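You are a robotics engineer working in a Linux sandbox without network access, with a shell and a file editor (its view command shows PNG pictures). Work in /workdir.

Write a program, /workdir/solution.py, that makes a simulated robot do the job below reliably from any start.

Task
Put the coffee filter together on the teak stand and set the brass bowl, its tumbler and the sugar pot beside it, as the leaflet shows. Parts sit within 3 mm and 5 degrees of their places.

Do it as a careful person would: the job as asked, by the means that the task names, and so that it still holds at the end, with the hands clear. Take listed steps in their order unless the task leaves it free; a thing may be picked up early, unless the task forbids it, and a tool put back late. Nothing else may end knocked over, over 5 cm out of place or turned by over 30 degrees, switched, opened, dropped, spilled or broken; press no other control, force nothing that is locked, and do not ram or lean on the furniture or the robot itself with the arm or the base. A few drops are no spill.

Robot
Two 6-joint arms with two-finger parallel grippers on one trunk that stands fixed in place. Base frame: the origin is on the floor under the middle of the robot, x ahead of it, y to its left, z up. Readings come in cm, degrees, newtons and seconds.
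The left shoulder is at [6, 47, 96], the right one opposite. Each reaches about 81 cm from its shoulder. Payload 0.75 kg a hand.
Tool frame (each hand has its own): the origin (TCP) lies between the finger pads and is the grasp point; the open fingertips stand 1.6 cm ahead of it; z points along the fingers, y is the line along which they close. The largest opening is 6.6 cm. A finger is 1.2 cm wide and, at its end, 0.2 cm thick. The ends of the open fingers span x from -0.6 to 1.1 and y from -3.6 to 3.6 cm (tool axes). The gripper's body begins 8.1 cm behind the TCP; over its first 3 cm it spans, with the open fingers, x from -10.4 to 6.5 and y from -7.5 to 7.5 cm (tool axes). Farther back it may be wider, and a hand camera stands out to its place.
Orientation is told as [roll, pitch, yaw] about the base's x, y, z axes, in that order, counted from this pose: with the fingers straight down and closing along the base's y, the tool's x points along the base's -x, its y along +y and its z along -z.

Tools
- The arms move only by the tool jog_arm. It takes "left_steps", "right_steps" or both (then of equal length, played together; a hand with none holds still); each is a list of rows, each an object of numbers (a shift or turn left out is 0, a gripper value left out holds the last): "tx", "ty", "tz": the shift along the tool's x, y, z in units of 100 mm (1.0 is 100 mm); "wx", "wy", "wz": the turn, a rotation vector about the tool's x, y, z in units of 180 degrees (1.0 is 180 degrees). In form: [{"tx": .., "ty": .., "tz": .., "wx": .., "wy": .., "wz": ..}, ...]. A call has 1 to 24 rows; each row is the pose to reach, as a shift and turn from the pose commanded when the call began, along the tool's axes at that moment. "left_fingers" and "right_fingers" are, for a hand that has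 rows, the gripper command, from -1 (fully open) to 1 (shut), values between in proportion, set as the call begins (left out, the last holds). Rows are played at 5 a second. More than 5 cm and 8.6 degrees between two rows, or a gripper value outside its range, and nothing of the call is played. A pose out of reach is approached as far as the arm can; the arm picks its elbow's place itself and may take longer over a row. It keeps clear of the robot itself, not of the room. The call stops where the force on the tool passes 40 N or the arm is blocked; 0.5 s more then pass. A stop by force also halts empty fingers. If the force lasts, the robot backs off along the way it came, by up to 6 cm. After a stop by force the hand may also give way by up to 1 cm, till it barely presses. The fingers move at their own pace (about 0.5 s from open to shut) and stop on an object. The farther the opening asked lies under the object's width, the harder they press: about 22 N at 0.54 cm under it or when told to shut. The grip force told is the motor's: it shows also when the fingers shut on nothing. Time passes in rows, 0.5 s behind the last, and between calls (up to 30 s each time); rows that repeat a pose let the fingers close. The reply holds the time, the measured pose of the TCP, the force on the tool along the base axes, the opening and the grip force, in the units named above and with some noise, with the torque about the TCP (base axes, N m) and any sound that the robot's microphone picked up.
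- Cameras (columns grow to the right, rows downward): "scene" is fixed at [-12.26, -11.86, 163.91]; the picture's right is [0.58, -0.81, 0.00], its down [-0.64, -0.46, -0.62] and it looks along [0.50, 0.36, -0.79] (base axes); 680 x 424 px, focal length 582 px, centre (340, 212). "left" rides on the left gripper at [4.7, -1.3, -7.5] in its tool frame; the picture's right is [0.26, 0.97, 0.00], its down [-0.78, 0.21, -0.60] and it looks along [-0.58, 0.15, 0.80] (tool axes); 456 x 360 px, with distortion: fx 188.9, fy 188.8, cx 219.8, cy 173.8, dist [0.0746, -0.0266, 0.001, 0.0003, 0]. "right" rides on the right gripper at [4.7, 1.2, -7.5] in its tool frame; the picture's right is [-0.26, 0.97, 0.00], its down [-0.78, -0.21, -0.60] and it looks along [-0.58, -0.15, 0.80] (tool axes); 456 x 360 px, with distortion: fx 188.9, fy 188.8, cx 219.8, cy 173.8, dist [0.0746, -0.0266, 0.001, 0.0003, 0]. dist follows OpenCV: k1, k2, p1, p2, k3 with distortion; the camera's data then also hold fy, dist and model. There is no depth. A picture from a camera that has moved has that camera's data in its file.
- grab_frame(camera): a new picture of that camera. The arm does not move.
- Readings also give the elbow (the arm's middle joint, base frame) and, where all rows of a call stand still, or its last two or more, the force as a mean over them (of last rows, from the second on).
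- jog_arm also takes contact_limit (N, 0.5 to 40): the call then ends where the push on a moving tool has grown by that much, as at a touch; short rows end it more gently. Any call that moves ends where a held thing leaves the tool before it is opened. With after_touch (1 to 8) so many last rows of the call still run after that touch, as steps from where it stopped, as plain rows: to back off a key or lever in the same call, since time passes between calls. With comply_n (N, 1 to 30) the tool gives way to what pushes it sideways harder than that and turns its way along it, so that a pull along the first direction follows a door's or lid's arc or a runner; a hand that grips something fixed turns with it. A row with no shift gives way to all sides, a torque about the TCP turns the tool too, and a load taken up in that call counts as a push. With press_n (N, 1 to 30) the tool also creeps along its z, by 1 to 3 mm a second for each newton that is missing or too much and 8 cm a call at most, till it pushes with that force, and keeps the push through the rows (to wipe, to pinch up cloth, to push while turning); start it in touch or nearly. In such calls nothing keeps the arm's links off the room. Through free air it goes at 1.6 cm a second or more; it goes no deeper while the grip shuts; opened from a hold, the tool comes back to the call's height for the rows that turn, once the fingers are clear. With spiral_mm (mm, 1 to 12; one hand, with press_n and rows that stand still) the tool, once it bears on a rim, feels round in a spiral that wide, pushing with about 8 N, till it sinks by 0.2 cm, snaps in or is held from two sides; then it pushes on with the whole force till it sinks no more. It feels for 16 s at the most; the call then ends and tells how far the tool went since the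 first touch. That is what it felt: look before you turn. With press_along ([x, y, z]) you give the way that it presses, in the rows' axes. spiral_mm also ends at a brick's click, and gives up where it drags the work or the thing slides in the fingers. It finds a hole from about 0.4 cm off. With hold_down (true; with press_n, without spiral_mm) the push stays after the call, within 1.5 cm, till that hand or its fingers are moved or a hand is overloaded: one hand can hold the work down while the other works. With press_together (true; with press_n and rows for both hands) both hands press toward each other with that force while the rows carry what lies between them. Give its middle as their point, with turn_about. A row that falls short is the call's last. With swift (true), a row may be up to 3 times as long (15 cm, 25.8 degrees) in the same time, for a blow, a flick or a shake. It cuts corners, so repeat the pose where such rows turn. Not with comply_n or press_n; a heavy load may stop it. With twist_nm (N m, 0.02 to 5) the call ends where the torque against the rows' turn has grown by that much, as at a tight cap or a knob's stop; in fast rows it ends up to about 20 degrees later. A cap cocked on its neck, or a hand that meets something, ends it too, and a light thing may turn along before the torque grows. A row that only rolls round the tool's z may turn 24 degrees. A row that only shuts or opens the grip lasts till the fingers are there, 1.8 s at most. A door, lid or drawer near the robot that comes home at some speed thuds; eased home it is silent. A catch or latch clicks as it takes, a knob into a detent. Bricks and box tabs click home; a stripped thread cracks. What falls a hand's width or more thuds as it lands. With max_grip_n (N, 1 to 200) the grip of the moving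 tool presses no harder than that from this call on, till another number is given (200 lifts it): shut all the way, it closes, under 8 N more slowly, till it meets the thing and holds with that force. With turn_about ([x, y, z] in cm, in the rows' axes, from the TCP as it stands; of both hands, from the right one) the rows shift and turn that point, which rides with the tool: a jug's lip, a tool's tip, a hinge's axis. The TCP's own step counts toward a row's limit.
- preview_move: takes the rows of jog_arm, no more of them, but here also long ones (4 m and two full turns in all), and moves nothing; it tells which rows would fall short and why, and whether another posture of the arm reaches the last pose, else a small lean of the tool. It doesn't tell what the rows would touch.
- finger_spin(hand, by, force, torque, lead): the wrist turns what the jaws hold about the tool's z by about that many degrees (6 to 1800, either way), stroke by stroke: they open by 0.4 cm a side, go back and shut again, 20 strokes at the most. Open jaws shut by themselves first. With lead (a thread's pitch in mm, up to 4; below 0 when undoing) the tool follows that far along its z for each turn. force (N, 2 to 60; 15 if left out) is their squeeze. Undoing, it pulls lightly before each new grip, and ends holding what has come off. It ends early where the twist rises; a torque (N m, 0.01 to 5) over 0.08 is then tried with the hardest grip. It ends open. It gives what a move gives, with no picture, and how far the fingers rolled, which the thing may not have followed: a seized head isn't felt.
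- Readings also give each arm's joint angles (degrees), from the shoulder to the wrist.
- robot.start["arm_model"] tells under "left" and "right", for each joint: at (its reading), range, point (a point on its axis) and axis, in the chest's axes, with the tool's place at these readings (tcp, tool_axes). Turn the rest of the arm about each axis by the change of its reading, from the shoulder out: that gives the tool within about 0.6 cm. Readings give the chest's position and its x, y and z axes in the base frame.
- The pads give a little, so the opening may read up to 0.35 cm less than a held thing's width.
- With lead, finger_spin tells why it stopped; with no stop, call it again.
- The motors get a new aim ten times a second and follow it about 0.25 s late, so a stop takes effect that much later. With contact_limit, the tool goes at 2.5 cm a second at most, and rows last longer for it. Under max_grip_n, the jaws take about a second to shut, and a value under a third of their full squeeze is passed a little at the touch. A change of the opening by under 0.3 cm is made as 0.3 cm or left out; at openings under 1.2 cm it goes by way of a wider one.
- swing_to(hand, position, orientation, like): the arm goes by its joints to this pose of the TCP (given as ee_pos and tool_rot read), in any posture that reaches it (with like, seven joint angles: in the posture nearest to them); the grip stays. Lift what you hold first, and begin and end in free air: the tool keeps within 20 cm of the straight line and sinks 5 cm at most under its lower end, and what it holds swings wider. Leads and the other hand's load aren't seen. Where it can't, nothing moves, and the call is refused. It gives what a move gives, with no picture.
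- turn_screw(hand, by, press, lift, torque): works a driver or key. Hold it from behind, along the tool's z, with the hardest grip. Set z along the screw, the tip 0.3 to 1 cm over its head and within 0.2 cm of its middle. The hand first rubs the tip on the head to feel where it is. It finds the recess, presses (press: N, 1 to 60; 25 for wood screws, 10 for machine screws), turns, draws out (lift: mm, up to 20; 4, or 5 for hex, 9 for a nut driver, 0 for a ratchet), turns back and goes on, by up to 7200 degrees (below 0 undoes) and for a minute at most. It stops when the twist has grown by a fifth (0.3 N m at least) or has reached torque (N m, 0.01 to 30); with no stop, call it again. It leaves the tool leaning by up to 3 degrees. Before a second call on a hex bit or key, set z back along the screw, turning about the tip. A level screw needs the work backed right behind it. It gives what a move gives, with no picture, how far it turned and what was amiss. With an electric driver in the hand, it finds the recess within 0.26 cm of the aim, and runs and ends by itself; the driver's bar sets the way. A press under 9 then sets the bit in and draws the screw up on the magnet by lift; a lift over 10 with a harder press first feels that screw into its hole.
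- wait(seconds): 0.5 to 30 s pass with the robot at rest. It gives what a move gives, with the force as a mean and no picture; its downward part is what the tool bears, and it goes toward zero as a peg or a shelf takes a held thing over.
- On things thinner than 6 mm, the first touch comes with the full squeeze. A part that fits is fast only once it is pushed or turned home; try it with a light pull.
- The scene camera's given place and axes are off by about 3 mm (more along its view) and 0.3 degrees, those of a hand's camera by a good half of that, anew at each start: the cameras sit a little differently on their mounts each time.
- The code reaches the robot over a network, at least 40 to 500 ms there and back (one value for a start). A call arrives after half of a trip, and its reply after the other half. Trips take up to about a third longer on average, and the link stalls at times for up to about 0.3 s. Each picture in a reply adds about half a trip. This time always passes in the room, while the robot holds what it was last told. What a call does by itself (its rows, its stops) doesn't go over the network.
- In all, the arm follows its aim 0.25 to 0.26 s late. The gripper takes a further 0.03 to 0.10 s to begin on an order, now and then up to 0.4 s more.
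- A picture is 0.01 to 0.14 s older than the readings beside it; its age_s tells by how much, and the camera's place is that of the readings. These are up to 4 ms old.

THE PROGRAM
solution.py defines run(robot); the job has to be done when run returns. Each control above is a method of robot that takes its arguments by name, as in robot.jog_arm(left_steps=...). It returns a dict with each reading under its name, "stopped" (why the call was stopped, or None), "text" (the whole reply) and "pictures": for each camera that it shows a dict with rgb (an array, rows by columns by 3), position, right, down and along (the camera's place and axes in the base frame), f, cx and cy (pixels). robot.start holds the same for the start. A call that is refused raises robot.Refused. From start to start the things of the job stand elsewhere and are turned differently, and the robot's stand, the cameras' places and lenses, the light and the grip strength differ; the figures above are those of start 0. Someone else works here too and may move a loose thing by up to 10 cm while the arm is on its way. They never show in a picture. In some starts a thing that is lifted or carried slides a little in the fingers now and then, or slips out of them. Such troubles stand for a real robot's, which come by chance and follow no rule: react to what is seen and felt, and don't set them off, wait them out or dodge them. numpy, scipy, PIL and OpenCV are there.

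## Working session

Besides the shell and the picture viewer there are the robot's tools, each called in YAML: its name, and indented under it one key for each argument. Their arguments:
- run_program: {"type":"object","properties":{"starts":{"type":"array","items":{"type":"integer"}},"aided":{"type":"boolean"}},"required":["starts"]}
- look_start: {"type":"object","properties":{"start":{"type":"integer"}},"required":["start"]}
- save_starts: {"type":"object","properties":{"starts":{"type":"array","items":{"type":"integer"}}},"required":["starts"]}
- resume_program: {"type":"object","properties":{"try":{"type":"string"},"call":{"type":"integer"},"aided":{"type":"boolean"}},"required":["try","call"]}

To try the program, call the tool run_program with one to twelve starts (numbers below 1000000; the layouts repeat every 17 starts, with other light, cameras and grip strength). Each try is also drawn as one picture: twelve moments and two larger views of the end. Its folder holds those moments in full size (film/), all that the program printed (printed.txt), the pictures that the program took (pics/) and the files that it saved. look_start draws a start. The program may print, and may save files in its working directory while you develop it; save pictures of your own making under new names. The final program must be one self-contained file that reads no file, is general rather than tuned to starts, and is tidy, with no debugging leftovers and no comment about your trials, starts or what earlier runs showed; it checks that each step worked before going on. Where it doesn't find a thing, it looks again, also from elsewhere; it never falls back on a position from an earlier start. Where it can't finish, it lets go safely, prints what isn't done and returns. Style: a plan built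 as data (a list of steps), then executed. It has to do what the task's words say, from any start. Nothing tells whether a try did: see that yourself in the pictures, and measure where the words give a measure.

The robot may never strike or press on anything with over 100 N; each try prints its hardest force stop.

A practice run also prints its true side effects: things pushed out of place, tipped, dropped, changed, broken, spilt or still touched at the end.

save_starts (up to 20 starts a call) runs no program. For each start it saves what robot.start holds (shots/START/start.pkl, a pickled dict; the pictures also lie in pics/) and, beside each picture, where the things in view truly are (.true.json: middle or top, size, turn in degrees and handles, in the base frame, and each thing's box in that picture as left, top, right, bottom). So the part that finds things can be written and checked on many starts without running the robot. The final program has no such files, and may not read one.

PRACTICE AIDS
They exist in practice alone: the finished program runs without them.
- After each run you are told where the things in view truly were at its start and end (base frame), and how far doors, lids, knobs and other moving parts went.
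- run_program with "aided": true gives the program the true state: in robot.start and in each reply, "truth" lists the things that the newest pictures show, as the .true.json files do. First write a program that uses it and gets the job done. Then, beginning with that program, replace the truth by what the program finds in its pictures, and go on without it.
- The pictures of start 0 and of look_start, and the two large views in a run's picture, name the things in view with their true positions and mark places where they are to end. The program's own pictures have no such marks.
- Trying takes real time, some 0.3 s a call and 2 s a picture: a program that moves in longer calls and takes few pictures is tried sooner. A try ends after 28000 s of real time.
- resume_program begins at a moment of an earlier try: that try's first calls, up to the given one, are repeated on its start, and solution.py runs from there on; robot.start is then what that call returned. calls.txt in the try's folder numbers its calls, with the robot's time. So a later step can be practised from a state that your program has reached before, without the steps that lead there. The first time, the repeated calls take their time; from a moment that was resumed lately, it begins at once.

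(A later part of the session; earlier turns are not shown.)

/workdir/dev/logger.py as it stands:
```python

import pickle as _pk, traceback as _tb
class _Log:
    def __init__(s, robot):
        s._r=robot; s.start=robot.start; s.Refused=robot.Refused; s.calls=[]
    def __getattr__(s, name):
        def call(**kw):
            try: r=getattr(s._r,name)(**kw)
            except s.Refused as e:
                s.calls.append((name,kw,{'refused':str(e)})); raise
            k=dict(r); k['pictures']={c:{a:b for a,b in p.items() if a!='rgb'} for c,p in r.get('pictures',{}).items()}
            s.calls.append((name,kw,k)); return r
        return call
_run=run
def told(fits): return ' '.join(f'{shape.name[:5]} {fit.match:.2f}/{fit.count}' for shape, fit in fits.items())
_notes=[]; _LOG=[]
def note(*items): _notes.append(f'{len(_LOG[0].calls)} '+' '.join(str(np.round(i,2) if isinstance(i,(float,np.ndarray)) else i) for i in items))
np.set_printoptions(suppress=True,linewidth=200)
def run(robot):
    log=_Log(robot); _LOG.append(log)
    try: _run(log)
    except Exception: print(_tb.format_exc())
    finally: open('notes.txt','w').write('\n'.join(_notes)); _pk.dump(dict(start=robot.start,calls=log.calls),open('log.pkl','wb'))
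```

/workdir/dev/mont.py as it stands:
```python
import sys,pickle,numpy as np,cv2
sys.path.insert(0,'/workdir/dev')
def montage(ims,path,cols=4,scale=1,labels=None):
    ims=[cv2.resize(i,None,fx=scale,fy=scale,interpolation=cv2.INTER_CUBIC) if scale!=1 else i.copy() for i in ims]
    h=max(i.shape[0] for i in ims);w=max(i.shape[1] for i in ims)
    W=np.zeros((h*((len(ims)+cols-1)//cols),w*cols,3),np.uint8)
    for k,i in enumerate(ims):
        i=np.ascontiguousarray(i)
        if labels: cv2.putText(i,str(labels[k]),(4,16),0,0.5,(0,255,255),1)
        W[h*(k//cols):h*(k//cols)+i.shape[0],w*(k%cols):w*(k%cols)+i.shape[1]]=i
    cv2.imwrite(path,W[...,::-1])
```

View /workdir/runs/032_start241/film.png

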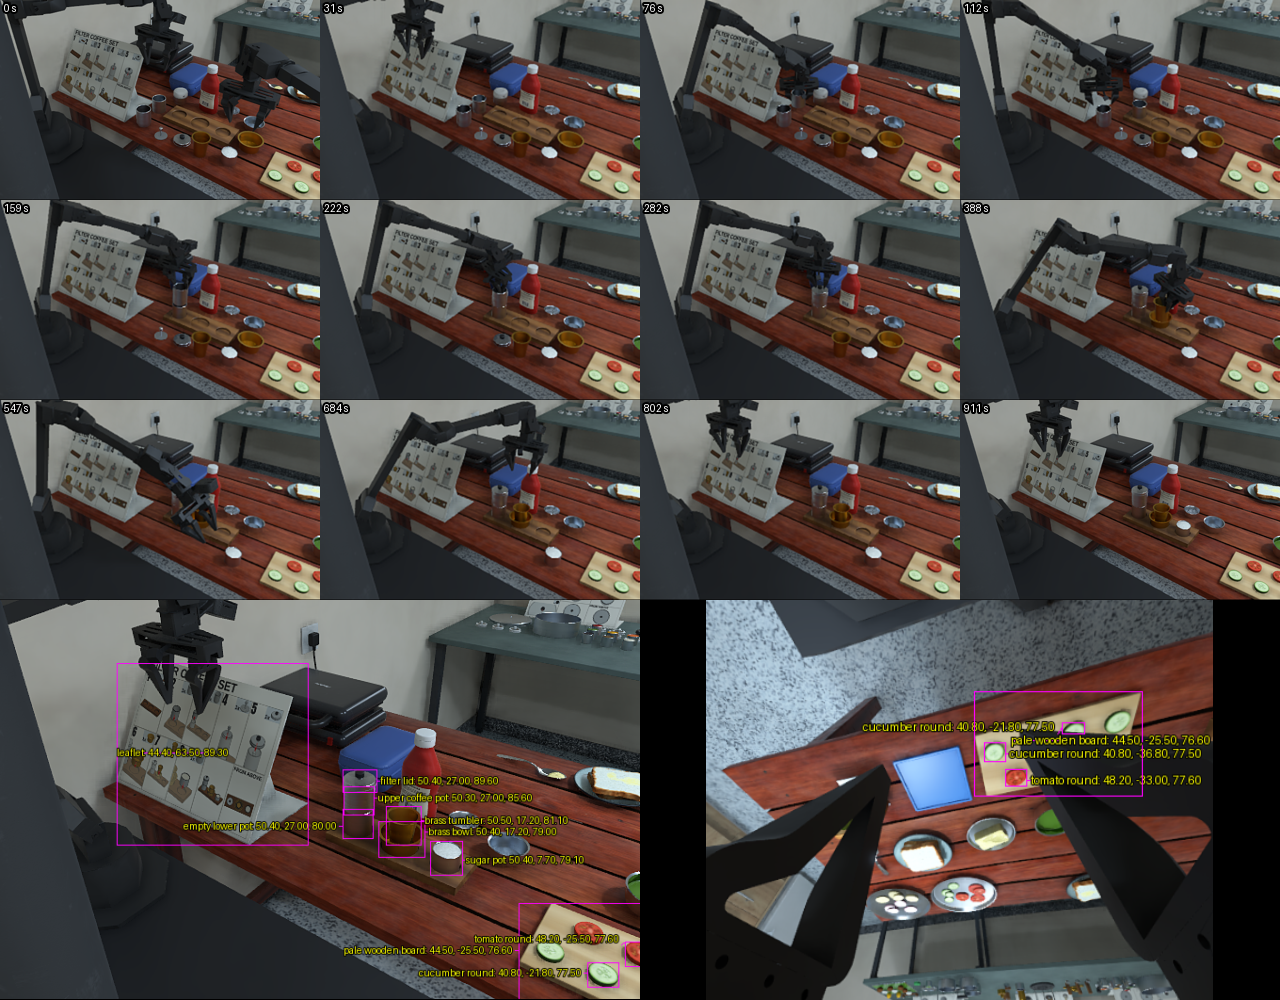

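```bash
cd /workdir; ls runs/032_start241/pics | grep png | tr '\n' ' ' | tail -c 1400; echo; grep -n grab runs/032_start241/calls.txt | wc -l;  grep grab runs/032_start241/calls.txt | awk '{print $1":"$2}' | tail -75 | tr '\n' ' '; sed -n 1,60p dev/lib.py; cat src/7_workplace.py
```

```text
108_left.png 112_left.png 114_left.png 117_left.png 124_left.png 126_left.png 128_left.png 131_left.png 133_left.png 135_left.png 136_left.png 138_left.png 146_left.png 149_left.png 151_left.png 155_left.png 161_left.png 164_left.png 166_left.png 168_left.png 170_left.png 172_left.png 175_left.png 176_left.png 178_left.png 183_left.png 187_left.png 190_left.png 194_left.png 201_left.png 204_left.png 206_left.png 208_left.png 210_left.png 212_left.png 214_left.png 217_left.png 218_left.png 220_left.png 226_left.png 230_left.png 232_left.png 234_left.png 242_left.png 244_left.png 246_left.png 248_left.png 250_left.png 253_left.png 255_left.png 256_left.png 259_left.png 262_left.png 266_left.png 268_left.png 270_left.png 279_left.png 280_left.png 282_left.png 285_left.png 292_left.png 294_left.png 296_left.png 303_right.png 305_right.png 311_left.png 313_left.png 317_left.png 325_right.png 333_left.png 336_left.png 338_left.png 344_right.png 346_right.png 352_left.png 354_left.png 356_left.png 359_left.png 361_left.png 366_right.png 368_right.png 374_left.png 376_left.png 379_left.png 381_left.png 383_left.png 389_right.png 391_right.png 397_left.png 399_left.png 401_left.png 404_left.png 411_left.png 413_left.png 416_left.png 418_left.png 420_left.png 422_left.png 423_left.png 425_left.png 428_left.png 431_left.png 439_left.png 442_left.png 444_left.png 447_left.png 449_left.png 
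135
173:320.8 175:324.1 177:327.4 179:330.7 181:334.0 182:334.9 184:337.4 190:346.9 193:352.3 195:360.0 197:362.7 204:375.2 206:378.6 208:381.6 210:384.6 212:387.7 214:390.7 216:393.9 217:394.7 220:399.7 223:403.8 226:409.3 228:415.3 230:417.9 238:432.2 239:433.1 241:436.1 244:444.6 250:460.9 252:465.9 254:469.7 260:488.9 262:494.8 267:511.0 269:515.3 272:548.7 279:583.6 287:608.0 289:612.8 291:616.6 297:635.8 299:641.6 304:658.0 306:662.3 308:679.8 310:684.6 312:688.7 317:705.8 319:711.6 324:727.9 326:732.2 328:762.3 330:767.2 332:771.2 338:790.3 340:796.2 345:812.4 347:816.7 349:825.7 352:829.8 359:842.0 361:844.3 363:847.8 365:850.9 367:853.9 369:856.9 370:857.7 372:860.2 375:865.0 378:869.6 386:881.4 389:886.8 391:892.0 393:896.0 395:899.9 import glob,pickle,sys,json
sys.path.insert(0,'/workdir/dev')
from mont import montage
for f in sorted(glob.glob('/workdir/src/[0-9]*.py')): exec(compile(open(f).read(),f,'exec'))
note=lambda *a:None; told=lambda f:''
PARTS=[st.part for st in PLAN]
NAMES=dict(zip(PARTS,['empty lower pot','upper coffee pot','coffee plunger','filter lid','brass bowl','brass tumbler','sugar pot']))
np.set_printoptions(precision=2,suppress=True,linewidth=200)
_solve=EdgeFit.solve
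def _keep(self,values,cov,*a):
    out=_solve(self,values,cov,*a); self.v0,self.c0,self.out=values,cov,out; return out
EdgeFit.solve=_keep
def overlay(fits,s=2,gamma=.7):
    fits=list(fits.values()) if isinstance(fits,dict) else [fits]; p=fits[0].picture
    im=cv2.resize(((p.rgb/255.)**gamma*255*(0.6+0.4*p.clear.min(-1)[...,None])).astype('uint8'),None,fx=s,fy=s,interpolation=cv2.INTER_CUBIC)
    for fit in fits:
        root=np.zeros((len(fit.v0),1)); fit.linearise(fit.out[0],root)
        if not len(fit.at): continue
        fit.refine(1.5,np.zeros(1))
        for u,k in zip(fit.at,fit.support):
            cv2.circle(im,tuple(((u+0.5)*s-0.5).round().astype(int)),1,(0,255,0) if k>0 else (255,0,255),-1)
    return im
def things(t):
    t=t['things'] if isinstance(t,dict) else t
    return {x['name']:x for x in t}
def load(run):
    d=run if run.startswith('/') else glob.glob(f'/workdir/runs/{run}')[0]
    D=pickle.load(open(d+'/log.pkl','rb')); D['dir']=d
    return D
def pic_data(D,i):
    name,kw,r=D['calls'][i]; c=kw['camera']; p=dict(r['pictures'][c]); k=sum(x[0]=='grab_frame' for x in D['calls'][:i]); p['rgb']=cv2.imread(sorted(glob.glob(D['dir']+'/pics/*.png'),key=lambda f:int(f.split('/')[-1].split('_')[0]))[3+k])[...,::-1].copy(); return p
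class End(BaseException): pass
class Replay:
    class Refused(Exception): pass
    def __init__(s,run): s.D=load(run); s.start=s.D['start']; s.i=0
    def __getattr__(s,name):
        def call(**kw):
            if s.i>=len(s.D['calls']): raise End('log ends')
            n,k,r=s.D['calls'][s.i]
            if n!=name: raise End(f'diverged at {s.i}: {n} vs {name}')
            r=dict(r)
            if n=='grab_frame': r['pictures']={k['camera']:pic_data(s.D,s.i)}
            s.i+=1
            if 'refused' in r: raise s.Refused(r['refused'])
            return r
        return call
# --------------------------------------------------------------------------------- workplace

class Workplace:
    """What is known of the table, and the ways of looking that keep it up to date."""
    # Viewpoints as (arm, x and y from the stand's middle, height, yaw).
    SURVEY = [(1, -7, -14, 30, 0), (1, -7, 0, 27, 20), (0, -7, 12, 30, 0), (0, -7, -4, 27, -20),
              (0, -14, 16, 31, 25), (0, 0, 8, 33, -40), (1, -14, -18, 31, -25), (1, 0, -8, 33, 40),
              (1, -19, -10, 28, 0), (0, -19, 12, 28, 0)]
    # Spreads of the pose: of the stand, which slides easily, and of parts.
    CREEP = [0.06, 0.06, 0, 0, 0, 0.15]
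    STANDING = [0.4, 0.4, 0.02, 0, 0, 0]
    PERCHED = [0.3, 0.3, 0.3, 3, 3, 0]
    SEATED = [0.05, 0.05, 0.02, 0, 0, 0]
    LYING = [0.4, 0.4, 0.1, 2, 2, 5]

    def __init__(self, robot):
        self.robot = robot
        self.arms = [Arm(robot, 'left'), Arm(robot, 'right')]
        self.stand, self.space, self.working = None, None, None
        self.bodies, self.seated, self.mistakes = {}, set(), []

    def grab(self, camera):
        return Picture(self.robot.grab_frame(camera=camera)['pictures'][camera])

    def snap(self, arm):
        """A picture from the hand, placed by the arm's estimate and with the fingers masked."""
        picture, fingers = self.grab(arm.side), Fingers(arm.opening)
        arm.forget_play()
        if arm.opening > WIDE_OPEN - 0.1 and not arm.mount_known:
            fit = EdgeFit(picture, fingers, lambda errors: inverse(arm.camera_on_tool(errors)))
            result = fit.solve(arm.errors, arm.covariance)
            if fit.match > 0.45:
                (arm.errors, arm.covariance), arm.mount_known = result, True
        for finger, side in enumerate((-1, 1)):
            for hull in fingers.hulls(side):
                picture.hide(carry(inverse(arm.camera_on_tool(arm.errors)), hull), finger)
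        picture.pose = arm.camera(arm.errors)
        return picture

    def measure(self, arm, picture, parts=()):
        """Fits the load, the stand and the parts, which corrects the arm too; returns the fits."""
        bodies = [body for body in (arm.held, self.stand) if body]
        bodies += [self.bodies[part] for part in parts]
        spreads = np.concatenate([body.spread for body in bodies])
        values = np.r_[arm.errors, np.zeros(len(spreads))]
        covariance = block_diag(arm.covariance, np.diag(spreads ** 2))

        def pose(values, body):
            if body not in bodies:
                return body.pose
            return body.moved(values[..., 30 + 6 * bodies.index(body):][..., :6])

        def view(values, body):
            if body is arm.held:
                return inverse(arm.camera_on_tool(values[..., :30])) @ pose(values, body)
            seen = inverse(arm.camera(values[..., :30]))
            if body.shape in self.seated:
                seen = seen @ pose(values, self.stand) @ inverse(self.stand.pose)
            return seen @ pose(values, body)

        fits = {}
        for body in bodies:
            blockers = [(other.shape, view(values, other))
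                        for other in (arm.held, *self.bodies.values()) if other not in (None, body)]
            fit = fits[body.shape] = EdgeFit(picture, body.shape, partial(view, body=body),
                                             blockers, body if body is arm.held else None)
            result = fit.solve(values, covariance)
            if fit.match > 0.4:
                values, covariance = result
        arm.errors, arm.covariance = values[:30], covariance[:30, :30]
        picture.pose = arm.camera(arm.errors)
        for body in bodies:
            if body is not self.stand:
                body.pose = pose(values, body)
        self.shift_stand(pose(values, self.stand))
        return fits

    def sight(self, arm, part):
        """Measures a part that should lie under the hand."""
        body = self.bodies[part]
        expected = body.place
        match = self.measure(arm, self.snap(arm), [part])[body.shape].match
        note('sight', part.name, match, body.place, tilt_of(body.pose), length(body.place - expected))
        if match < 0.42:
            self.mistakes.append(body)
        if match < 0.42 or length(body.place - expected) > 1:
            raise Trouble(f'the {part.name} is not where it was')

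    def shift_stand(self, pose):
        for part in self.seated:
            self.bodies[part].pose = pose @ inverse(self.stand.pose) @ self.bodies[part].pose
        self.stand.pose = pose

    def draw_back(self, arm):
        """Brings the hand from wherever it starts to its parking place, keeping it high."""
        outward = arm.pose()[:2] - arm.shoulder[:2]
        near = arm.parking.copy()
        near[:2] = arm.shoulder[:2] + 22 * unit(outward)
        near[5] = bearing(outward) / 2
        arm.move(near, arm.parking, opening=WIDE_OPEN)

    def go(self, arm, goal, opening=None):
        """Travels to a pose over the table, with the other arm out of the way."""
        if self.working is not arm:
            self.park()
            self.working = arm
            arm.move(arm.gate, opening=opening)
        waypoints = self.space.route(arm, goal, opening or arm.opening) if self.space else [goal]
        arm.move(*waypoints, opening=opening)

    def park(self):
        arm = self.working
        if arm:
            self.go(arm, arm.gate)
            arm.move(arm.parking)
            self.working = None

    def arm_for(self, place):
        """The arm at work if it has the place well within reach, or else the nearer one."""
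        if self.working and length((place - self.working.shoulder)[:2]) < 66:
            return self.working
        return min(self.arms, key=lambda arm: length(place - arm.shoulder))

    def view(self, arm, place, height, yaw=0):
        """A picture of the place from as steeply above as the arm reaches."""
        pitches, shares = np.mgrid[10:-50:-10, 1:0.4:-0.1].T.reshape(-1, 2).T
        places = place + np.outer(1 - shares, arm.shoulder - place) * [1, 1, 0]
        poses = arm.viewpoints(places, height, pitches, yaw)
        self.go(arm, poses[(arm.joints_for(poses)[1] > 6).argmax()], WIDE_OPEN)
        return self.snap(arm)

    def stand_in(self, picture, spread=(1, 1, 1, 3, 3, 3)):
        """The stand's pose as a picture shows it, or None."""
        best, room = (0.55, None), inverse(picture.pose)
        for _, guess in stand_guesses(picture)[:3]:
            blockers = [(part, room @ guess @ inverse(self.stand.pose) @ body.pose
                         if part in self.seated else room @ body.pose)
                        for part, body in self.bodies.items()]
            fit = EdgeFit(picture, STAND, lambda steps: room @ guess @ nudge(steps), blockers)
            step, _ = fit.solve(np.zeros(6), np.diag(spread) ** 2)
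            if fit.count > 120 and fit.match > best[0]:
                best = (fit.match, guess @ nudge(step))
        return best[1]

    def find_stand(self):
        """Finds the stand with the scene camera or, failing that, with a hand's."""
        pose = self.stand_in(self.grab('scene'), [1, 1, 0, 0, 0, 3])
        for arm, (x, y) in itertools.product(self.arms, ((46, 8), (52, 0), (42, 20), (42, -12))):
            if pose is None:
                pose = self.stand_in(self.view(arm, np.array([x, y * arm.sign, TABLE + 3]), 32))
        if pose is None:
            raise Trouble('the stand is not to be seen')
        self.stand = Body(STAND, flat_on_table(pose), self.CREEP)

    def locate(self, arm, picture):
        """Finds from the stand where a picture was taken; tells whether that worked."""
        seen = None if arm.anchored else self.stand_in(picture)
        if seen is not None:
            ends = np.array([[0, -STAND.half_width, 0], [0, STAND.half_width, 0]])
            moved = length(carry(seen, ends) - carry(self.stand.pose, ends)).max()
            if self.space and moved > 2:
                self.shift_stand(flat_on_table(seen))
            arm.anchor(self.stand.pose @ inverse(seen) @ picture.pose)
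        arm.anchored = self.measure(arm, picture)[STAND].match > 0.5
        return arm.anchored

    def likeness(self, pictures, part, level):
        """How much every place looks like the part; less so where it was looked for in vain."""
        return pooled([likeness(picture, part, level) for picture in pictures]) - sum(
            0.15 * (length(TopView.grid - body.place[:2]) < 1.5)
            for body in self.mistakes if body.shape is part)

    def on_stand(self):
        """Which places of a top view lie on the stand."""
        places = carry(inverse(self.stand.pose), TopView.points(0))
        return (np.abs(places) < STAND.corner).all(-1)

    def recognise(self, pictures, parts):
        """Places the parts where the pictures agree on them, the surest first; returns the rest."""
        on_stand = self.on_stand()
        maps = {part: np.where(on_stand, self.likeness(pictures, part, STAND.height),
                               self.likeness(pictures, part, 0)) for part in parts}
        taken = [body for part, body in self.bodies.items() if part not in parts]
        while maps:
            for (part, scores), body in itertools.product(maps.items(), taken):
                apart = 0.7 * (part.radius + body.shape.radius)
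                scores[length(TopView.grid - body.place[:2]) < apart] = -1
            part = max(maps, key=lambda part: maps[part].max() - part.sure)
            if maps[part].max() < part.sure:
                break
            cell = np.unravel_index(maps.pop(part).argmax(), on_stand.shape)
            level, spread = (STAND.height, self.PERCHED) if on_stand[cell] else (0, self.STANDING)
            self.bodies[part] = Body(part, frame(TopView.points(level)[cell]), spread)
            taken = [self.bodies[part]]
        return list(maps)

    def survey(self, parts):
        """Looks from one viewpoint after the other until all the parts are recognised."""
        pictures, missing = [], parts
        for count, (side, x, y, height, yaw) in enumerate(self.SURVEY):
            arm = self.arms[side]
            picture = self.view(arm, carry(self.stand.pose, np.array([[x, y, 3]]))[0], height, yaw)
            if self.locate(arm, picture):
                pictures.append(picture)
            if count % 2 and count > 2 and len(pictures) > 1:
                missing = self.recognise(pictures, parts)
                if not missing and all(arm.anchored for arm in self.arms):
                    break
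        note('survey', len(pictures), [part.name for part in missing])
        if len(pictures) < 2:
            self.stand = None if self.space is None else self.stand
            raise Trouble('the stand is not to be seen from the hands')
        self.space = self.space or Space(self.stand, self.bodies)
        return pictures, missing

    def patches(self, pictures, part):
        """Places in the working area that have a part's colour, the likeliest first."""
        scores = pooled([patchiness(picture, part.toppled or part) for picture in pictures])
        x, y, _ = np.moveaxis(carry(inverse(self.stand.pose), TopView.points(0)), -1, 0)
        scores[(x < -24) | (x > 9) | (np.abs(y) > 28)] = 0
        for body in self.space.without(part).bodies.values():
            scores[length(TopView.grid - body.place[:2]) < body.shape.radius + 1] = 0
        while scores.max() > 0.1:
            cell = np.unravel_index(scores.argmax(), scores.shape)
            yield TopView.points(STAND.height * self.on_stand()[cell])[cell]
            scores[length(TopView.grid - TopView.grid[cell]) < 3.5] = 0

    def try_out(self, pictures, part, body):
        """Fits a guess at how a part rests, and tells how well that serves."""
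        others = [other for other in self.space.without(part).bodies.values()
                  if length(other.place - body.place) < 15]
        fit = JointFit(pictures, body, others)
        body.pose = body.moved(fit.solve(np.zeros(6), np.diag(body.spread) ** 2, [(1, 0.3)])[0])
        return fit.match - 0.05 * sum(length(other.place - body.place) < 1.5
                                      for other in self.mistakes if other.shape is body.shape)

    def find_fallen(self, pictures, part, hints):
        """Looks for a part that may lean or lie, at the hinted places and where its colour is."""
        best, toppled = (0.45, None), part.toppled
        for place in itertools.islice(itertools.chain(hints, self.patches(pictures, part)), 18):
            guesses = [part.resting(place, tilt, heading, [1, 1, 0.5, 8, 8, 0])
                       for tilt, step in ((0, 360), (25, 60)) for heading in range(0, 360, step)]
            guesses += [toppled.resting(place, toppled.tilt, heading, [1, 1, 0.15, 1, 1, 10])
                        for heading in range(0, 360, 30) if toppled]
            scored = [(self.try_out(pictures, part, body), body) for body in guesses]
            note('  fallen?', place, ' | '.join(f'{s:.2f} t{tilt_of(b.pose):.0f} h{bearing(b.pose[:3, 2]):.0f}' for s, b in sorted(scored, key=cost_of)[:-5:-1]))
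            best = max(best, *scored, key=cost_of)
            if best[0] > 0.55:
                break
        body = best[1]
        if body:
            body.spread = self.PERCHED if body.shape is part else self.LYING
            self.bodies[part] = body
            if body.shape is toppled and toppled.tilt == 90:
                self.tell_ends_apart(pictures, part)

    def tell_ends_apart(self, pictures, part):
        """Looks at an end of a lying pot, as its outline is alike either way round."""
        body = self.bodies[part]
        arm = self.arm_for(body.place)
        pitches, yaws = np.mgrid[-45:-15:10, -120:121:10].reshape(2, -1)
        poses = arm.viewpoints(body.pivot, 16, pitches, yaws + bearing(body.place - arm.shoulder))
        facing = unit((tool_frame(poses) @ arm.mount)[:, :3, 3] - body.pivot) @ body.pose[:3, 2]
        costs = self.space.costs(arm, poses, None, 0, WIDE_OPEN, 0) - 20 * np.abs(facing)
        self.go(arm, poses[costs.argmin()], WIDE_OPEN)
        pictures = [self.snap(arm), *pictures]
        self.measure(arm, pictures[0], [part])
        note('ends', np.array([foot_evidence(picture, part, body.pose) for picture in pictures]))
        if sum(foot_evidence(picture, part, body.pose) for picture in pictures) < 0:
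            body.pose = body.pose @ frame(part.height * UP, turn(np.array([180, 0, 0])))
```

```bash
cd /workdir; python - <<'E'
import sys,cv2,numpy as np
sys.path.insert(0,'dev')
from mont import montage
n=['268_left','270_left','279_left','280_left','282_left','285_left','292_left','303_right','311_left','317_left','325_right','333_left']
ims=[(cv2.imread(f'runs/032_start241/pics/{k}.png')[...,::-1]/255.)**.7*255 for k in n]
montage([i.astype('uint8') for i in ims],'/workdir/pics/crop.png',cols=4,labels=n)
E
```

```text
(no output)
```

View /workdir/pics/crop.png

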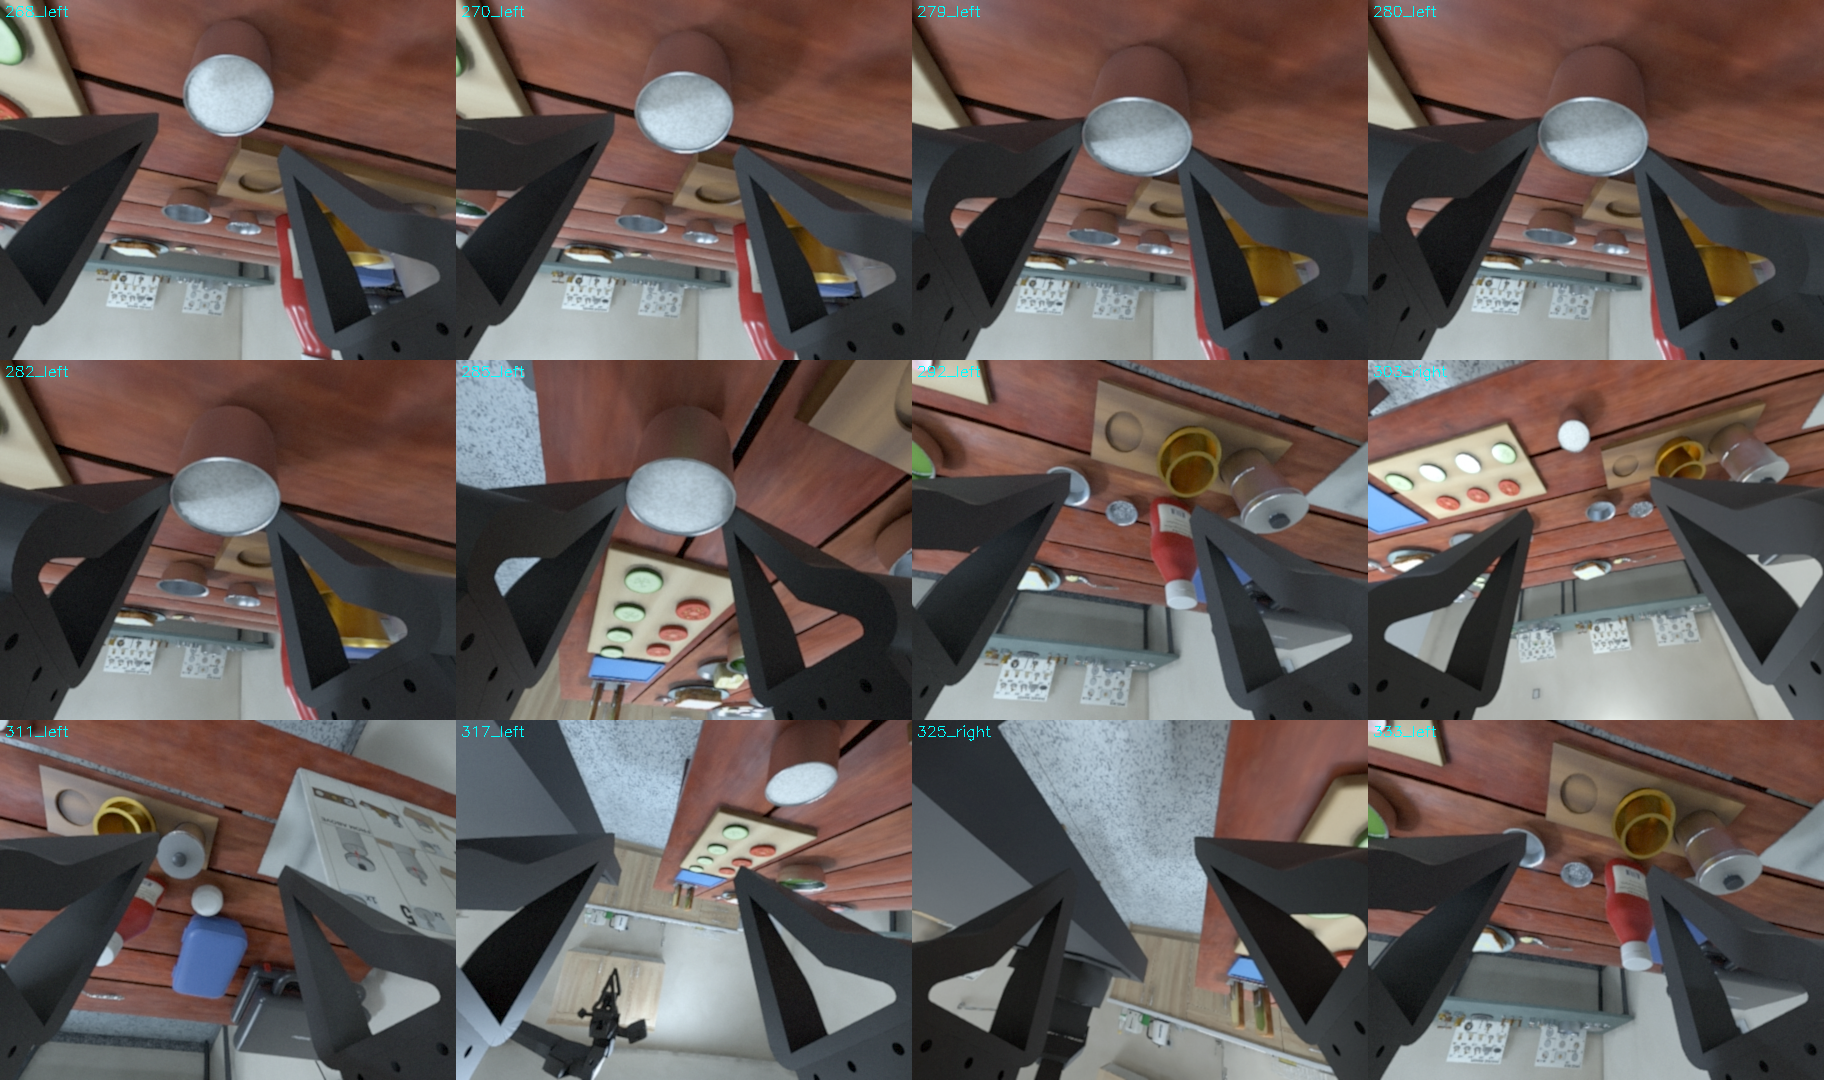

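```bash
cd /workdir; cp solution.py dev/final_v7.py; dev/build.sh dev/logger.py; cat src/3_vision.py; cat dev/rp.py
```

```text
# ------------------------------------------------------------------------------------ vision

class Picture:
    """A picture with its lens; `pose` is the best knowledge of where it was taken from."""

    def __init__(self, data):
        self.rgb = data['rgb'].astype(np.float32)
        self.tone = cv2.GaussianBlur(np.sqrt(self.rgb + 4), (0, 0), 0.6)
        axes = np.array([data['right'], data['down'], data['along']]).T
        self.pose = frame(data['position'], Rotation.from_matrix(axes).as_matrix())
        self.focal = np.array([data['f'], data.get('fy', data['f'])])
        self.centre = np.array([data['cx'], data['cy']])
        self.distortion = data.get('dist', np.zeros(5))
        self.clear = np.zeros(self.rgb.shape[:2] + (2,), np.uint8)
        self.clear[3:-3, 3:-3] = 1

    def pixels(self, points):
        """Where points of the camera's frame show."""
        k1, k2, p1, p2 = self.distortion[:4]
        x, y = np.moveaxis(points[..., :2] / np.maximum(points[..., 2:], 0.05), -1, 0)
        r2 = np.minimum(x * x + y * y, 2.6)
        gain = 1 + k1 * r2 + k2 * r2 * r2
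        x, y = np.clip(x, -9, 9), np.clip(y, -9, 9)
        return self.centre + self.focal * np.stack(
            [x * gain + 2 * p1 * x * y + p2 * (r2 + 2 * x * x),
             y * gain + 2 * p2 * x * y + p1 * (r2 + 2 * y * y)], -1)

    def hide(self, corners, finger):
        """Marks a convex piece of a finger, given in the camera's frame, as blocking the view."""
        lines = np.linspace(corners[:, None], corners[None], 8).reshape(-1, 3)
        lines = lines[lines[:, 2] > 0.3]
        hull = cv2.convexHull(self.pixels(lines).round().astype(np.int32))
        mask = self.clear[..., finger].copy()
        cv2.fillConvexPoly(mask, hull, 0)
        self.clear[..., finger] = cv2.polylines(mask, [hull], True, 0, 7)

    def shows(self, pixels, before=False):
        """Which pixels show the room, or else a finger that the thing looked for lies before."""
        middle = np.array(self.rgb.shape[1::-1]) / 2
        return ((np.abs(pixels - middle) < middle - 3).all(-1)
                & ((sample(self.clear, pixels, cv2.INTER_NEAREST) > 0) | before).all(-1))


def sample(image, pixels, mode=cv2.INTER_LINEAR):
    return cv2.remap(image, pixels.astype(np.float32), None, mode)


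class EdgeFit:
    """Moves a shape until its edges lie on those of a picture.

    `view` maps a stack of parameter vectors to the shape's frames as the camera sees them, and
    `blockers` lists other shapes with such a frame.  A `held` shape is partly before the fingers.
    Afterwards `count` tells how many edge points show and `match` how well they fit, from 0 to 1.
    """

    def __init__(self, picture, shape, view, blockers=(), held=None):
        self.picture, self.shape, self.view = picture, shape, view
        self.blockers, self.held = blockers, held
        self.match, self.count = 0.0, 0

    @property
    def refuted(self):
        """Enough of the shape should show, but it doesn't."""
        return self.count > 30 and self.match < 0.4

    def linearise(self, values, root):
        """Lists the visible edge points and how each moves across its edge with the values."""
        views = self.view(np.vstack([values, values + 1e-3 * root.T]))
        eye = inverse(views[0])[:3, 3]
        lines = self.shape.edges(eye, bool(self.held))
        points = np.vstack([line[:-1] for line, _ in lines])
        ahead = np.vstack([line[:-1] + 0.01 * np.diff(line, axis=0) for line, _ in lines])
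        signs = np.concatenate([np.full(len(line) - 1, sign) for line, sign in lines])
        before = (self.held.grip.before_fingers(points, self.held.place[1]) if self.held
                  else np.zeros((len(points), 2), bool))
        seen = carry(views, points)
        pixels = self.picture.pixels(seen)
        along = self.picture.pixels(carry(views[0], ahead)) - pixels[0]
        normals = unit(along[:, ::-1] * [1, -1])
        slopes = ((pixels[1:] - pixels[0]) * normals).sum(-1).T / 1e-3
        shown = ((seen[0, :, 2] > 0.5 * length(seen[0])) & self.picture.shows(pixels[:1], before)[0]
                 & ~self.shape.hides(points, eye, -0.03))
        for other, view in self.blockers:
            back = inverse(view)
            shown &= ~other.hides(carry(back, seen[0]), back[:3, 3], 0.2)
        self.at, self.normals, self.slopes, self.signs, self.before = (
            column[shown] for column in (pixels[0], normals, slopes, signs, before))

    def contrast(self, reach):
        """The edge strength at half-pixel offsets across each edge point."""
        offsets = np.arange(-reach - 0.75, reach + 0.76, 0.5)
        across = self.at[:, None] + offsets[:, None] * self.normals[:, None]
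        sideways = 1.2 * self.normals[:, None, ::-1] * [1, -1]
        tone = sum(sample(self.picture.tone, across + k * sideways, cv2.INTER_CUBIC)
                   for k in (-1, 0, 1))
        slope = (tone[:, 3:] - tone[:, :-3]) / 4.5
        usable = self.picture.shows((across[:, 3:] + across[:, :-3]) / 2, self.before[:, None])
        usable &= self.signs[:, None] * slope[..., 1] >= 0
        return offsets[:-3] + 0.75, length(slope) * usable

    def search(self, scale, start):
        """Samples ever narrower clouds of changes for the one with the most edge under it."""
        reach = 3 * scale * np.percentile(length(self.slopes), 90)
        _, weights, axes = np.linalg.svd(self.slopes, full_matrices=False)
        axes = axes[scale * weights > 0.15 * np.sqrt(len(self.slopes))]
        if reach < 3 or not len(axes):
            return 0
        offsets, strength = self.contrast(int(min(reach, 45)) + 2)
        strength = strength / (strength + 0.5)
        slopes, rows = self.slopes @ axes.T, np.arange(len(self.slopes))
        mean, cloud = np.zeros(len(axes)), np.eye(len(axes)) * scale ** 2
        random = np.random.default_rng(0)
        for _ in range(8):
            blur = np.sqrt(np.median(((slopes @ cloud) * slopes).sum(1)))
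            smooth = gaussian_filter1d(strength, max(0.5, 0.5 * blur), axis=1)
            trials = random.multivariate_normal(mean, cloud, 2000)
            columns = np.clip(((trials @ slopes.T - offsets[0]) * 2).round(), 0, len(offsets) - 1)
            scores = smooth[rows, columns.astype(int)].sum(1)
            costs = 0.3 * (length(start + trials @ axes) / max(scale, 1)) ** 2
            best = trials[np.argsort(costs - scores)[:60]]
            mean, cloud = best.mean(0), 1.3 * np.atleast_2d(np.cov(best.T))
        return mean @ axes

    def refine(self, reach, start):
        """A robust least-squares step towards the nearest edges."""
        offsets, strength = self.contrast(reach + 0.5)
        rows, last = np.arange(len(strength)), len(offsets) - 2
        peak = np.clip((strength * np.exp(-0.5 * (offsets / reach) ** 2)).argmax(1), 1, last)
        for _ in range(2):
            before, here, after = (strength[rows, peak + k] for k in (-1, 0, 1))
            peak = np.clip(peak + (after > here) - (before > here), 1, last)
        before, here, after = (strength[rows, peak + k] for k in (-1, 0, 1))
        trust = (here >= np.maximum(np.maximum(before, after), 0.15)) * here / (here + 0.4)
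        bend = np.minimum(before - 2 * here + after, -1e-6)
        found = offsets[peak] + 0.25 * (before - after) / bend
        change = np.zeros(len(start))
        for _ in range(5):
            misses = found - self.slopes @ change
            weights = trust * np.clip(1 - (misses / reach) ** 2, 0, 1) ** 2 / 0.7 ** 2
            self.information = self.slopes.T @ (weights[:, None] * self.slopes) + np.eye(len(start))
            change = np.linalg.solve(self.information, self.slopes.T @ (weights * found) - start)
        self.support = trust * (np.abs(misses) < 1)
        return change

    def solve(self, values, covariance, rounds=((0.3,), (1, 0.3), (2.5, 0.8, 0.3))):
        """The best values and their covariance, looked for near first and then farther off."""
        variances, axes = np.linalg.eigh(covariance)
        root = (axes * np.sqrt(np.abs(variances)))[:, variances > 1e-10]
        best, result = -np.inf, (values, covariance)
        for scales in rounds:
            moved = np.zeros(root.shape[1])
            for stage, size in ([(self.search, scale) for scale in scales]
                                + [(self.refine, reach) for reach in (2.5, 2, 1.5, 1.5)]):
                self.linearise(values + root @ moved, root)
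                if len(self.slopes) < 12:
                    break
                moved += stage(size, moved)
            else:
                score = (self.support - 0.3).sum() - 0.2 * moved @ moved
                if score > best:
                    best, self.count = score, len(self.slopes)
                    self.match = self.support.sum() / (self.count + 5)
                    result = values + root @ moved, root @ np.linalg.solve(self.information, root.T)
            if self.count < 30:
                break
        return result


class JointFit(EdgeFit):
    """Fits a body to several pictures at once."""

    def __init__(self, pictures, body, others):
        super().__init__(None, body.shape, body.moved)
        rooms = [inverse(picture.pose) for picture in pictures]
        self.fits = [EdgeFit(picture, body.shape, lambda steps, room=room: room @ body.moved(steps),
                             [(other.shape, room @ other.pose) for other in others])
                     for picture, room in zip(pictures, rooms)]

    def linearise(self, values, root):
        for fit in self.fits:
            fit.linearise(values, root)
        self.slopes = np.vstack([fit.slopes for fit in self.fits])

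    def contrast(self, reach):
        offsets, strengths = zip(*(fit.contrast(reach) for fit in self.fits if len(fit.slopes)))
        return offsets[0], np.vstack(strengths)


"""python rp.py RUN [-o] [-n] [call[:x0,y0,x1,y1] ...]: replays a run (its own code with -o), prints notes with call numbers (-n), overlays of the measure() at those calls"""
import sys
from lib import *
import lib
args=[a for a in sys.argv[1:] if a[0]!='-']
R=Replay(args[0]); want={int(a.split(':')[0]):a.partition(':')[2] for a in args[1:]}
if '-o' in sys.argv:
    ns={'__name__':'x'}; exec(open(R.D['dir']+'/solution.py').read().split('import pickle as _pk')[0],ns)
    _s=ns['EdgeFit'].solve
    def keep(self,values,cov,*a):
        out=_s(self,values,cov,*a); self.v0,self.c0,self.out=values,cov,out; return out
    ns['EdgeFit'].solve=keep
else: ns=vars(lib)
def note(*items):
    if '-n' in sys.argv: print(R.i,*(np.round(i,2) if isinstance(i,(float,np.ndarray)) else i for i in items))
ns['note']=note
W=ns['Workplace']; _m=W.measure; ims=[]; labels=[]
def measure(self,arm,picture,*a,**k):
    shift=self.shift_stand; pend=[]
    keep=[(b,b.pose) for b in (arm.held,self.stand,*self.bodies.values()) if b]
    fits=_m(self,arm,picture,*a,**k)
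    if R.i in want:
        now=[(b,b.pose) for b,_ in keep]
        for b,p in keep: b.pose=p
        im=overlay(fits,3)
        for b,p in now: b.pose=p
        if want[R.i]:
            x0,y0,x1,y1=(3*int(v) for v in want[R.i].split(',')); im=im[y0:y1,x0:x1]
        s=min(684/im.shape[1],540/im.shape[0]); im=cv2.resize(im,None,fx=s,fy=s,interpolation=cv2.INTER_AREA)
        o=np.zeros((540,684,3),'uint8'); o[:im.shape[0],:im.shape[1]]=im; ims.append(o); labels.append(str(R.i))
        t=R.D['calls'][R.i-1][2].get('truth')
        if t and '-t' in sys.argv: print({k:(v['centre'],v['tilt']) for k,v in things(t).items() if k in NAMES.values() or 'stand' in k})
    if want and R.i>=max(want): raise End('done')
    return fits
W.measure=measure
try: ns['run'](R)
except End as e: print(e)
if ims: montage(ims,'/workdir/pics/rp.png',cols=min(2,len(ims)),labels=labels)
```

run_program:
  starts: [241,236]
  aided: true

```text
start 241: the program ran to its end; ended at 555 s after 293 calls; force stops 0; side effects: none; picture: runs/033_start241/film.png
truly, at the start (base frame, cm): empty lower pot middle [50.2, 36.7, 79.0], turned -81.0 degrees; upper coffee pot middle [39.0, 35.8, 79.6], turned -90.0 degrees; coffee plunger middle [36.8, 25.9, 78.0], turned -170.0 degrees; filter lid middle [39.0, 18.1, 77.3], turned -90.0 degrees; brass bowl middle [50.0, -2.7, 78.0], turned -90.0 degrees; brass tumbler middle [37.0, 9.7, 79.7], turned -80.0 degrees; sugar pot middle [39.4, 0.4, 78.1], turned 96.0 degrees; cucumber round middle [40.8, -14.3, 77.5], turned 52.0 degrees; cucumber round middle [40.8, -21.8, 77.5], turned 115.0 degrees; tomato round middle [48.2, -18.0, 77.6], turned 134.0 degrees; tomato ketchup bottle flip lid middle [62.5, 20.0, 96.0],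 turned to -0.0 degrees (shut 0.0, open 150.0); pale wooden board middle [44.5, -25.5, 76.6], turned -90.0 degrees; tomato round middle [48.2, -25.5, 77.6], turned 6.0 degrees; teak coffee stand middle [50.5, 17.3, 76.9], turned -90.0 degrees; small steel dip bowl middle [61.2, 0.0, 77.8], turned 90.0 degrees; cucumber round middle [40.8, -29.2, 77.5], turned -11.0 degrees
truly, at the end (base frame, cm): empty lower pot middle [50.4, 27.0, 80.0], turned -146.0 degrees; upper coffee pot middle [50.4, 27.0, 85.6], turned -136.0 degrees; filter lid middle [50.4, 27.0, 89.6], turned -86.0 degrees; brass bowl middle [50.4, 17.2, 79.0], turned -10.0 degrees; brass tumbler middle [50.5, 17.3, 81.1], turned -115.0 degrees; sugar pot middle [50.5, 7.6, 79.1], turned 104.0 degrees; cucumber round middle [40.8, -36.8, 77.5], turned 139.0 degrees; leaflet middle [44.4, 63.5, 89.3], turned -90.0 degrees; tomato round middle [48.2, -33.0, 77.6], turned -83.0 degrees; cucumber round middle [40.8, -21.8, 77.5], turned 115.0 degrees; pale wooden board middle [44.5, -25.5, 76.6], turned -90.0 degrees; tomato round middle [48.2, -25.5, 77.6], turned 6.0 degrees
truly, parts that move: tomato ketchup bottle flip lid turns from 0 (shut) to 150 (open) degrees: -0 at the start, -0 to -0 on the way, -0 at the end; dial turns from 0 (shut) to 355 (open) degrees: 0 at the start, 0 to 0 on the way, 0 at the end; lunch box lid turns from 0 (shut) to 105 (open) degrees: -0 at the start, -0 to -0 on the way, -0 at the end
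Setback: the lower pot is not where it was
All parts are in their places.

start 236: the program ran to its end; ended at 497 s after 352 calls; force stops 0; side effects: none; picture: runs/033_start236/film.png
truly, at the start (base frame, cm): empty lower pot middle [44.7, 22.5, 79.0], turned -87.0 degrees; upper coffee pot middle [31.2, 21.9, 79.6], turned -138.0 degrees; coffee plunger middle [29.6, 12.6, 78.0], turned 160.0 degrees; filter lid middle [32.7, 1.7, 77.3], turned -99.0 degrees; brass bowl middle [43.6, -18.1, 78.0], turned -88.0 degrees; brass tumbler middle [32.5, -7.8, 79.7], turned -109.0 degrees; sugar pot middle [32.7, -17.0, 78.1], turned -89.0 degrees; tomato ketchup bottle flip lid middle [57.5, 5.0, 96.0], turned to -0.0 degrees (shut 0.0, open 150.0); dial middle [56.0, 18.0, 80.8], turned to 0.0 degrees (shut 0.0, open 355.0); tomato ketchup bottle middle [57.5, 5.0, 85.8], turned 82.0 degrees; teak coffee stand middle [45.5, 2.3, 76.9], turned -90.0 degrees; kitchen timer middle [56.0, 18.0, 77.7], turned 90.0 degrees; cucumber round middle [35.8, -29.2, 77.5], turned 52.0 degrees; tiny steel salt bowl middle [59.8, -4.5, 77.4], turned 90.0 degrees; small steel dip bowl middle [56.2, -15.0, 77.8], turned 90.0 degrees; leaflet middle [39.4, 48.5, 89.3], turned -90.0 degrees
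truly, at the end (base frame, cm): empty lower pot middle [45.4, 12.1, 80.0], turned -128.0 degrees; upper coffee pot middle [45.3, 12.1, 85.6], turned -179.0 degrees; filter lid middle [45.4, 12.1, 89.6], turned -111.0 degrees; brass bowl middle [45.5, 2.5, 79.0], turned -108.0 degrees; brass tumbler middle [45.7, 2.3, 81.1], turned -135.0 degrees; sugar pot middle [45.8, -7.2, 79.1], turned -64.0 degrees; leaflet middle [39.4, 48.5, 89.3], turned -90.0 degrees; cucumber round middle [35.8, -44.2, 77.5], turned -11.0 degrees; cucumber round middle [35.8, -36.7, 77.5], turned 115.0 degrees; cucumber round middle [35.8, -51.8, 77.5], turned 139.0 degrees; pale wooden board middle [39.5, -40.5, 76.6], turned -90.0 degrees; cucumber round middle [35.8, -29.2, 77.5], turned 52.0 degrees; tomato round middle [43.2, -40.5, 77.6], turned 6.0 degrees; tomato round middle [43.2, -48.0, 77.6], turned -83.0 degrees; tomato round middle [43.2, -33.0, 77.6], turned 134.0 degrees
truly, parts that move: tomato ketchup bottle flip lid turns from 0 (shut) to 150 (open) degrees: -0 at the start, -0 to -0 on the way, -0 at the end; dial turns from 0 (shut) to 355 (open) degrees: 0 at the start, 0 to 0 on the way, 0 at the end; lunch box lid turns from 0 (shut) to 105 (open) degrees: -0 at the start, -0 to -0 on the way, -0 at the end
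All parts are in their places.
```

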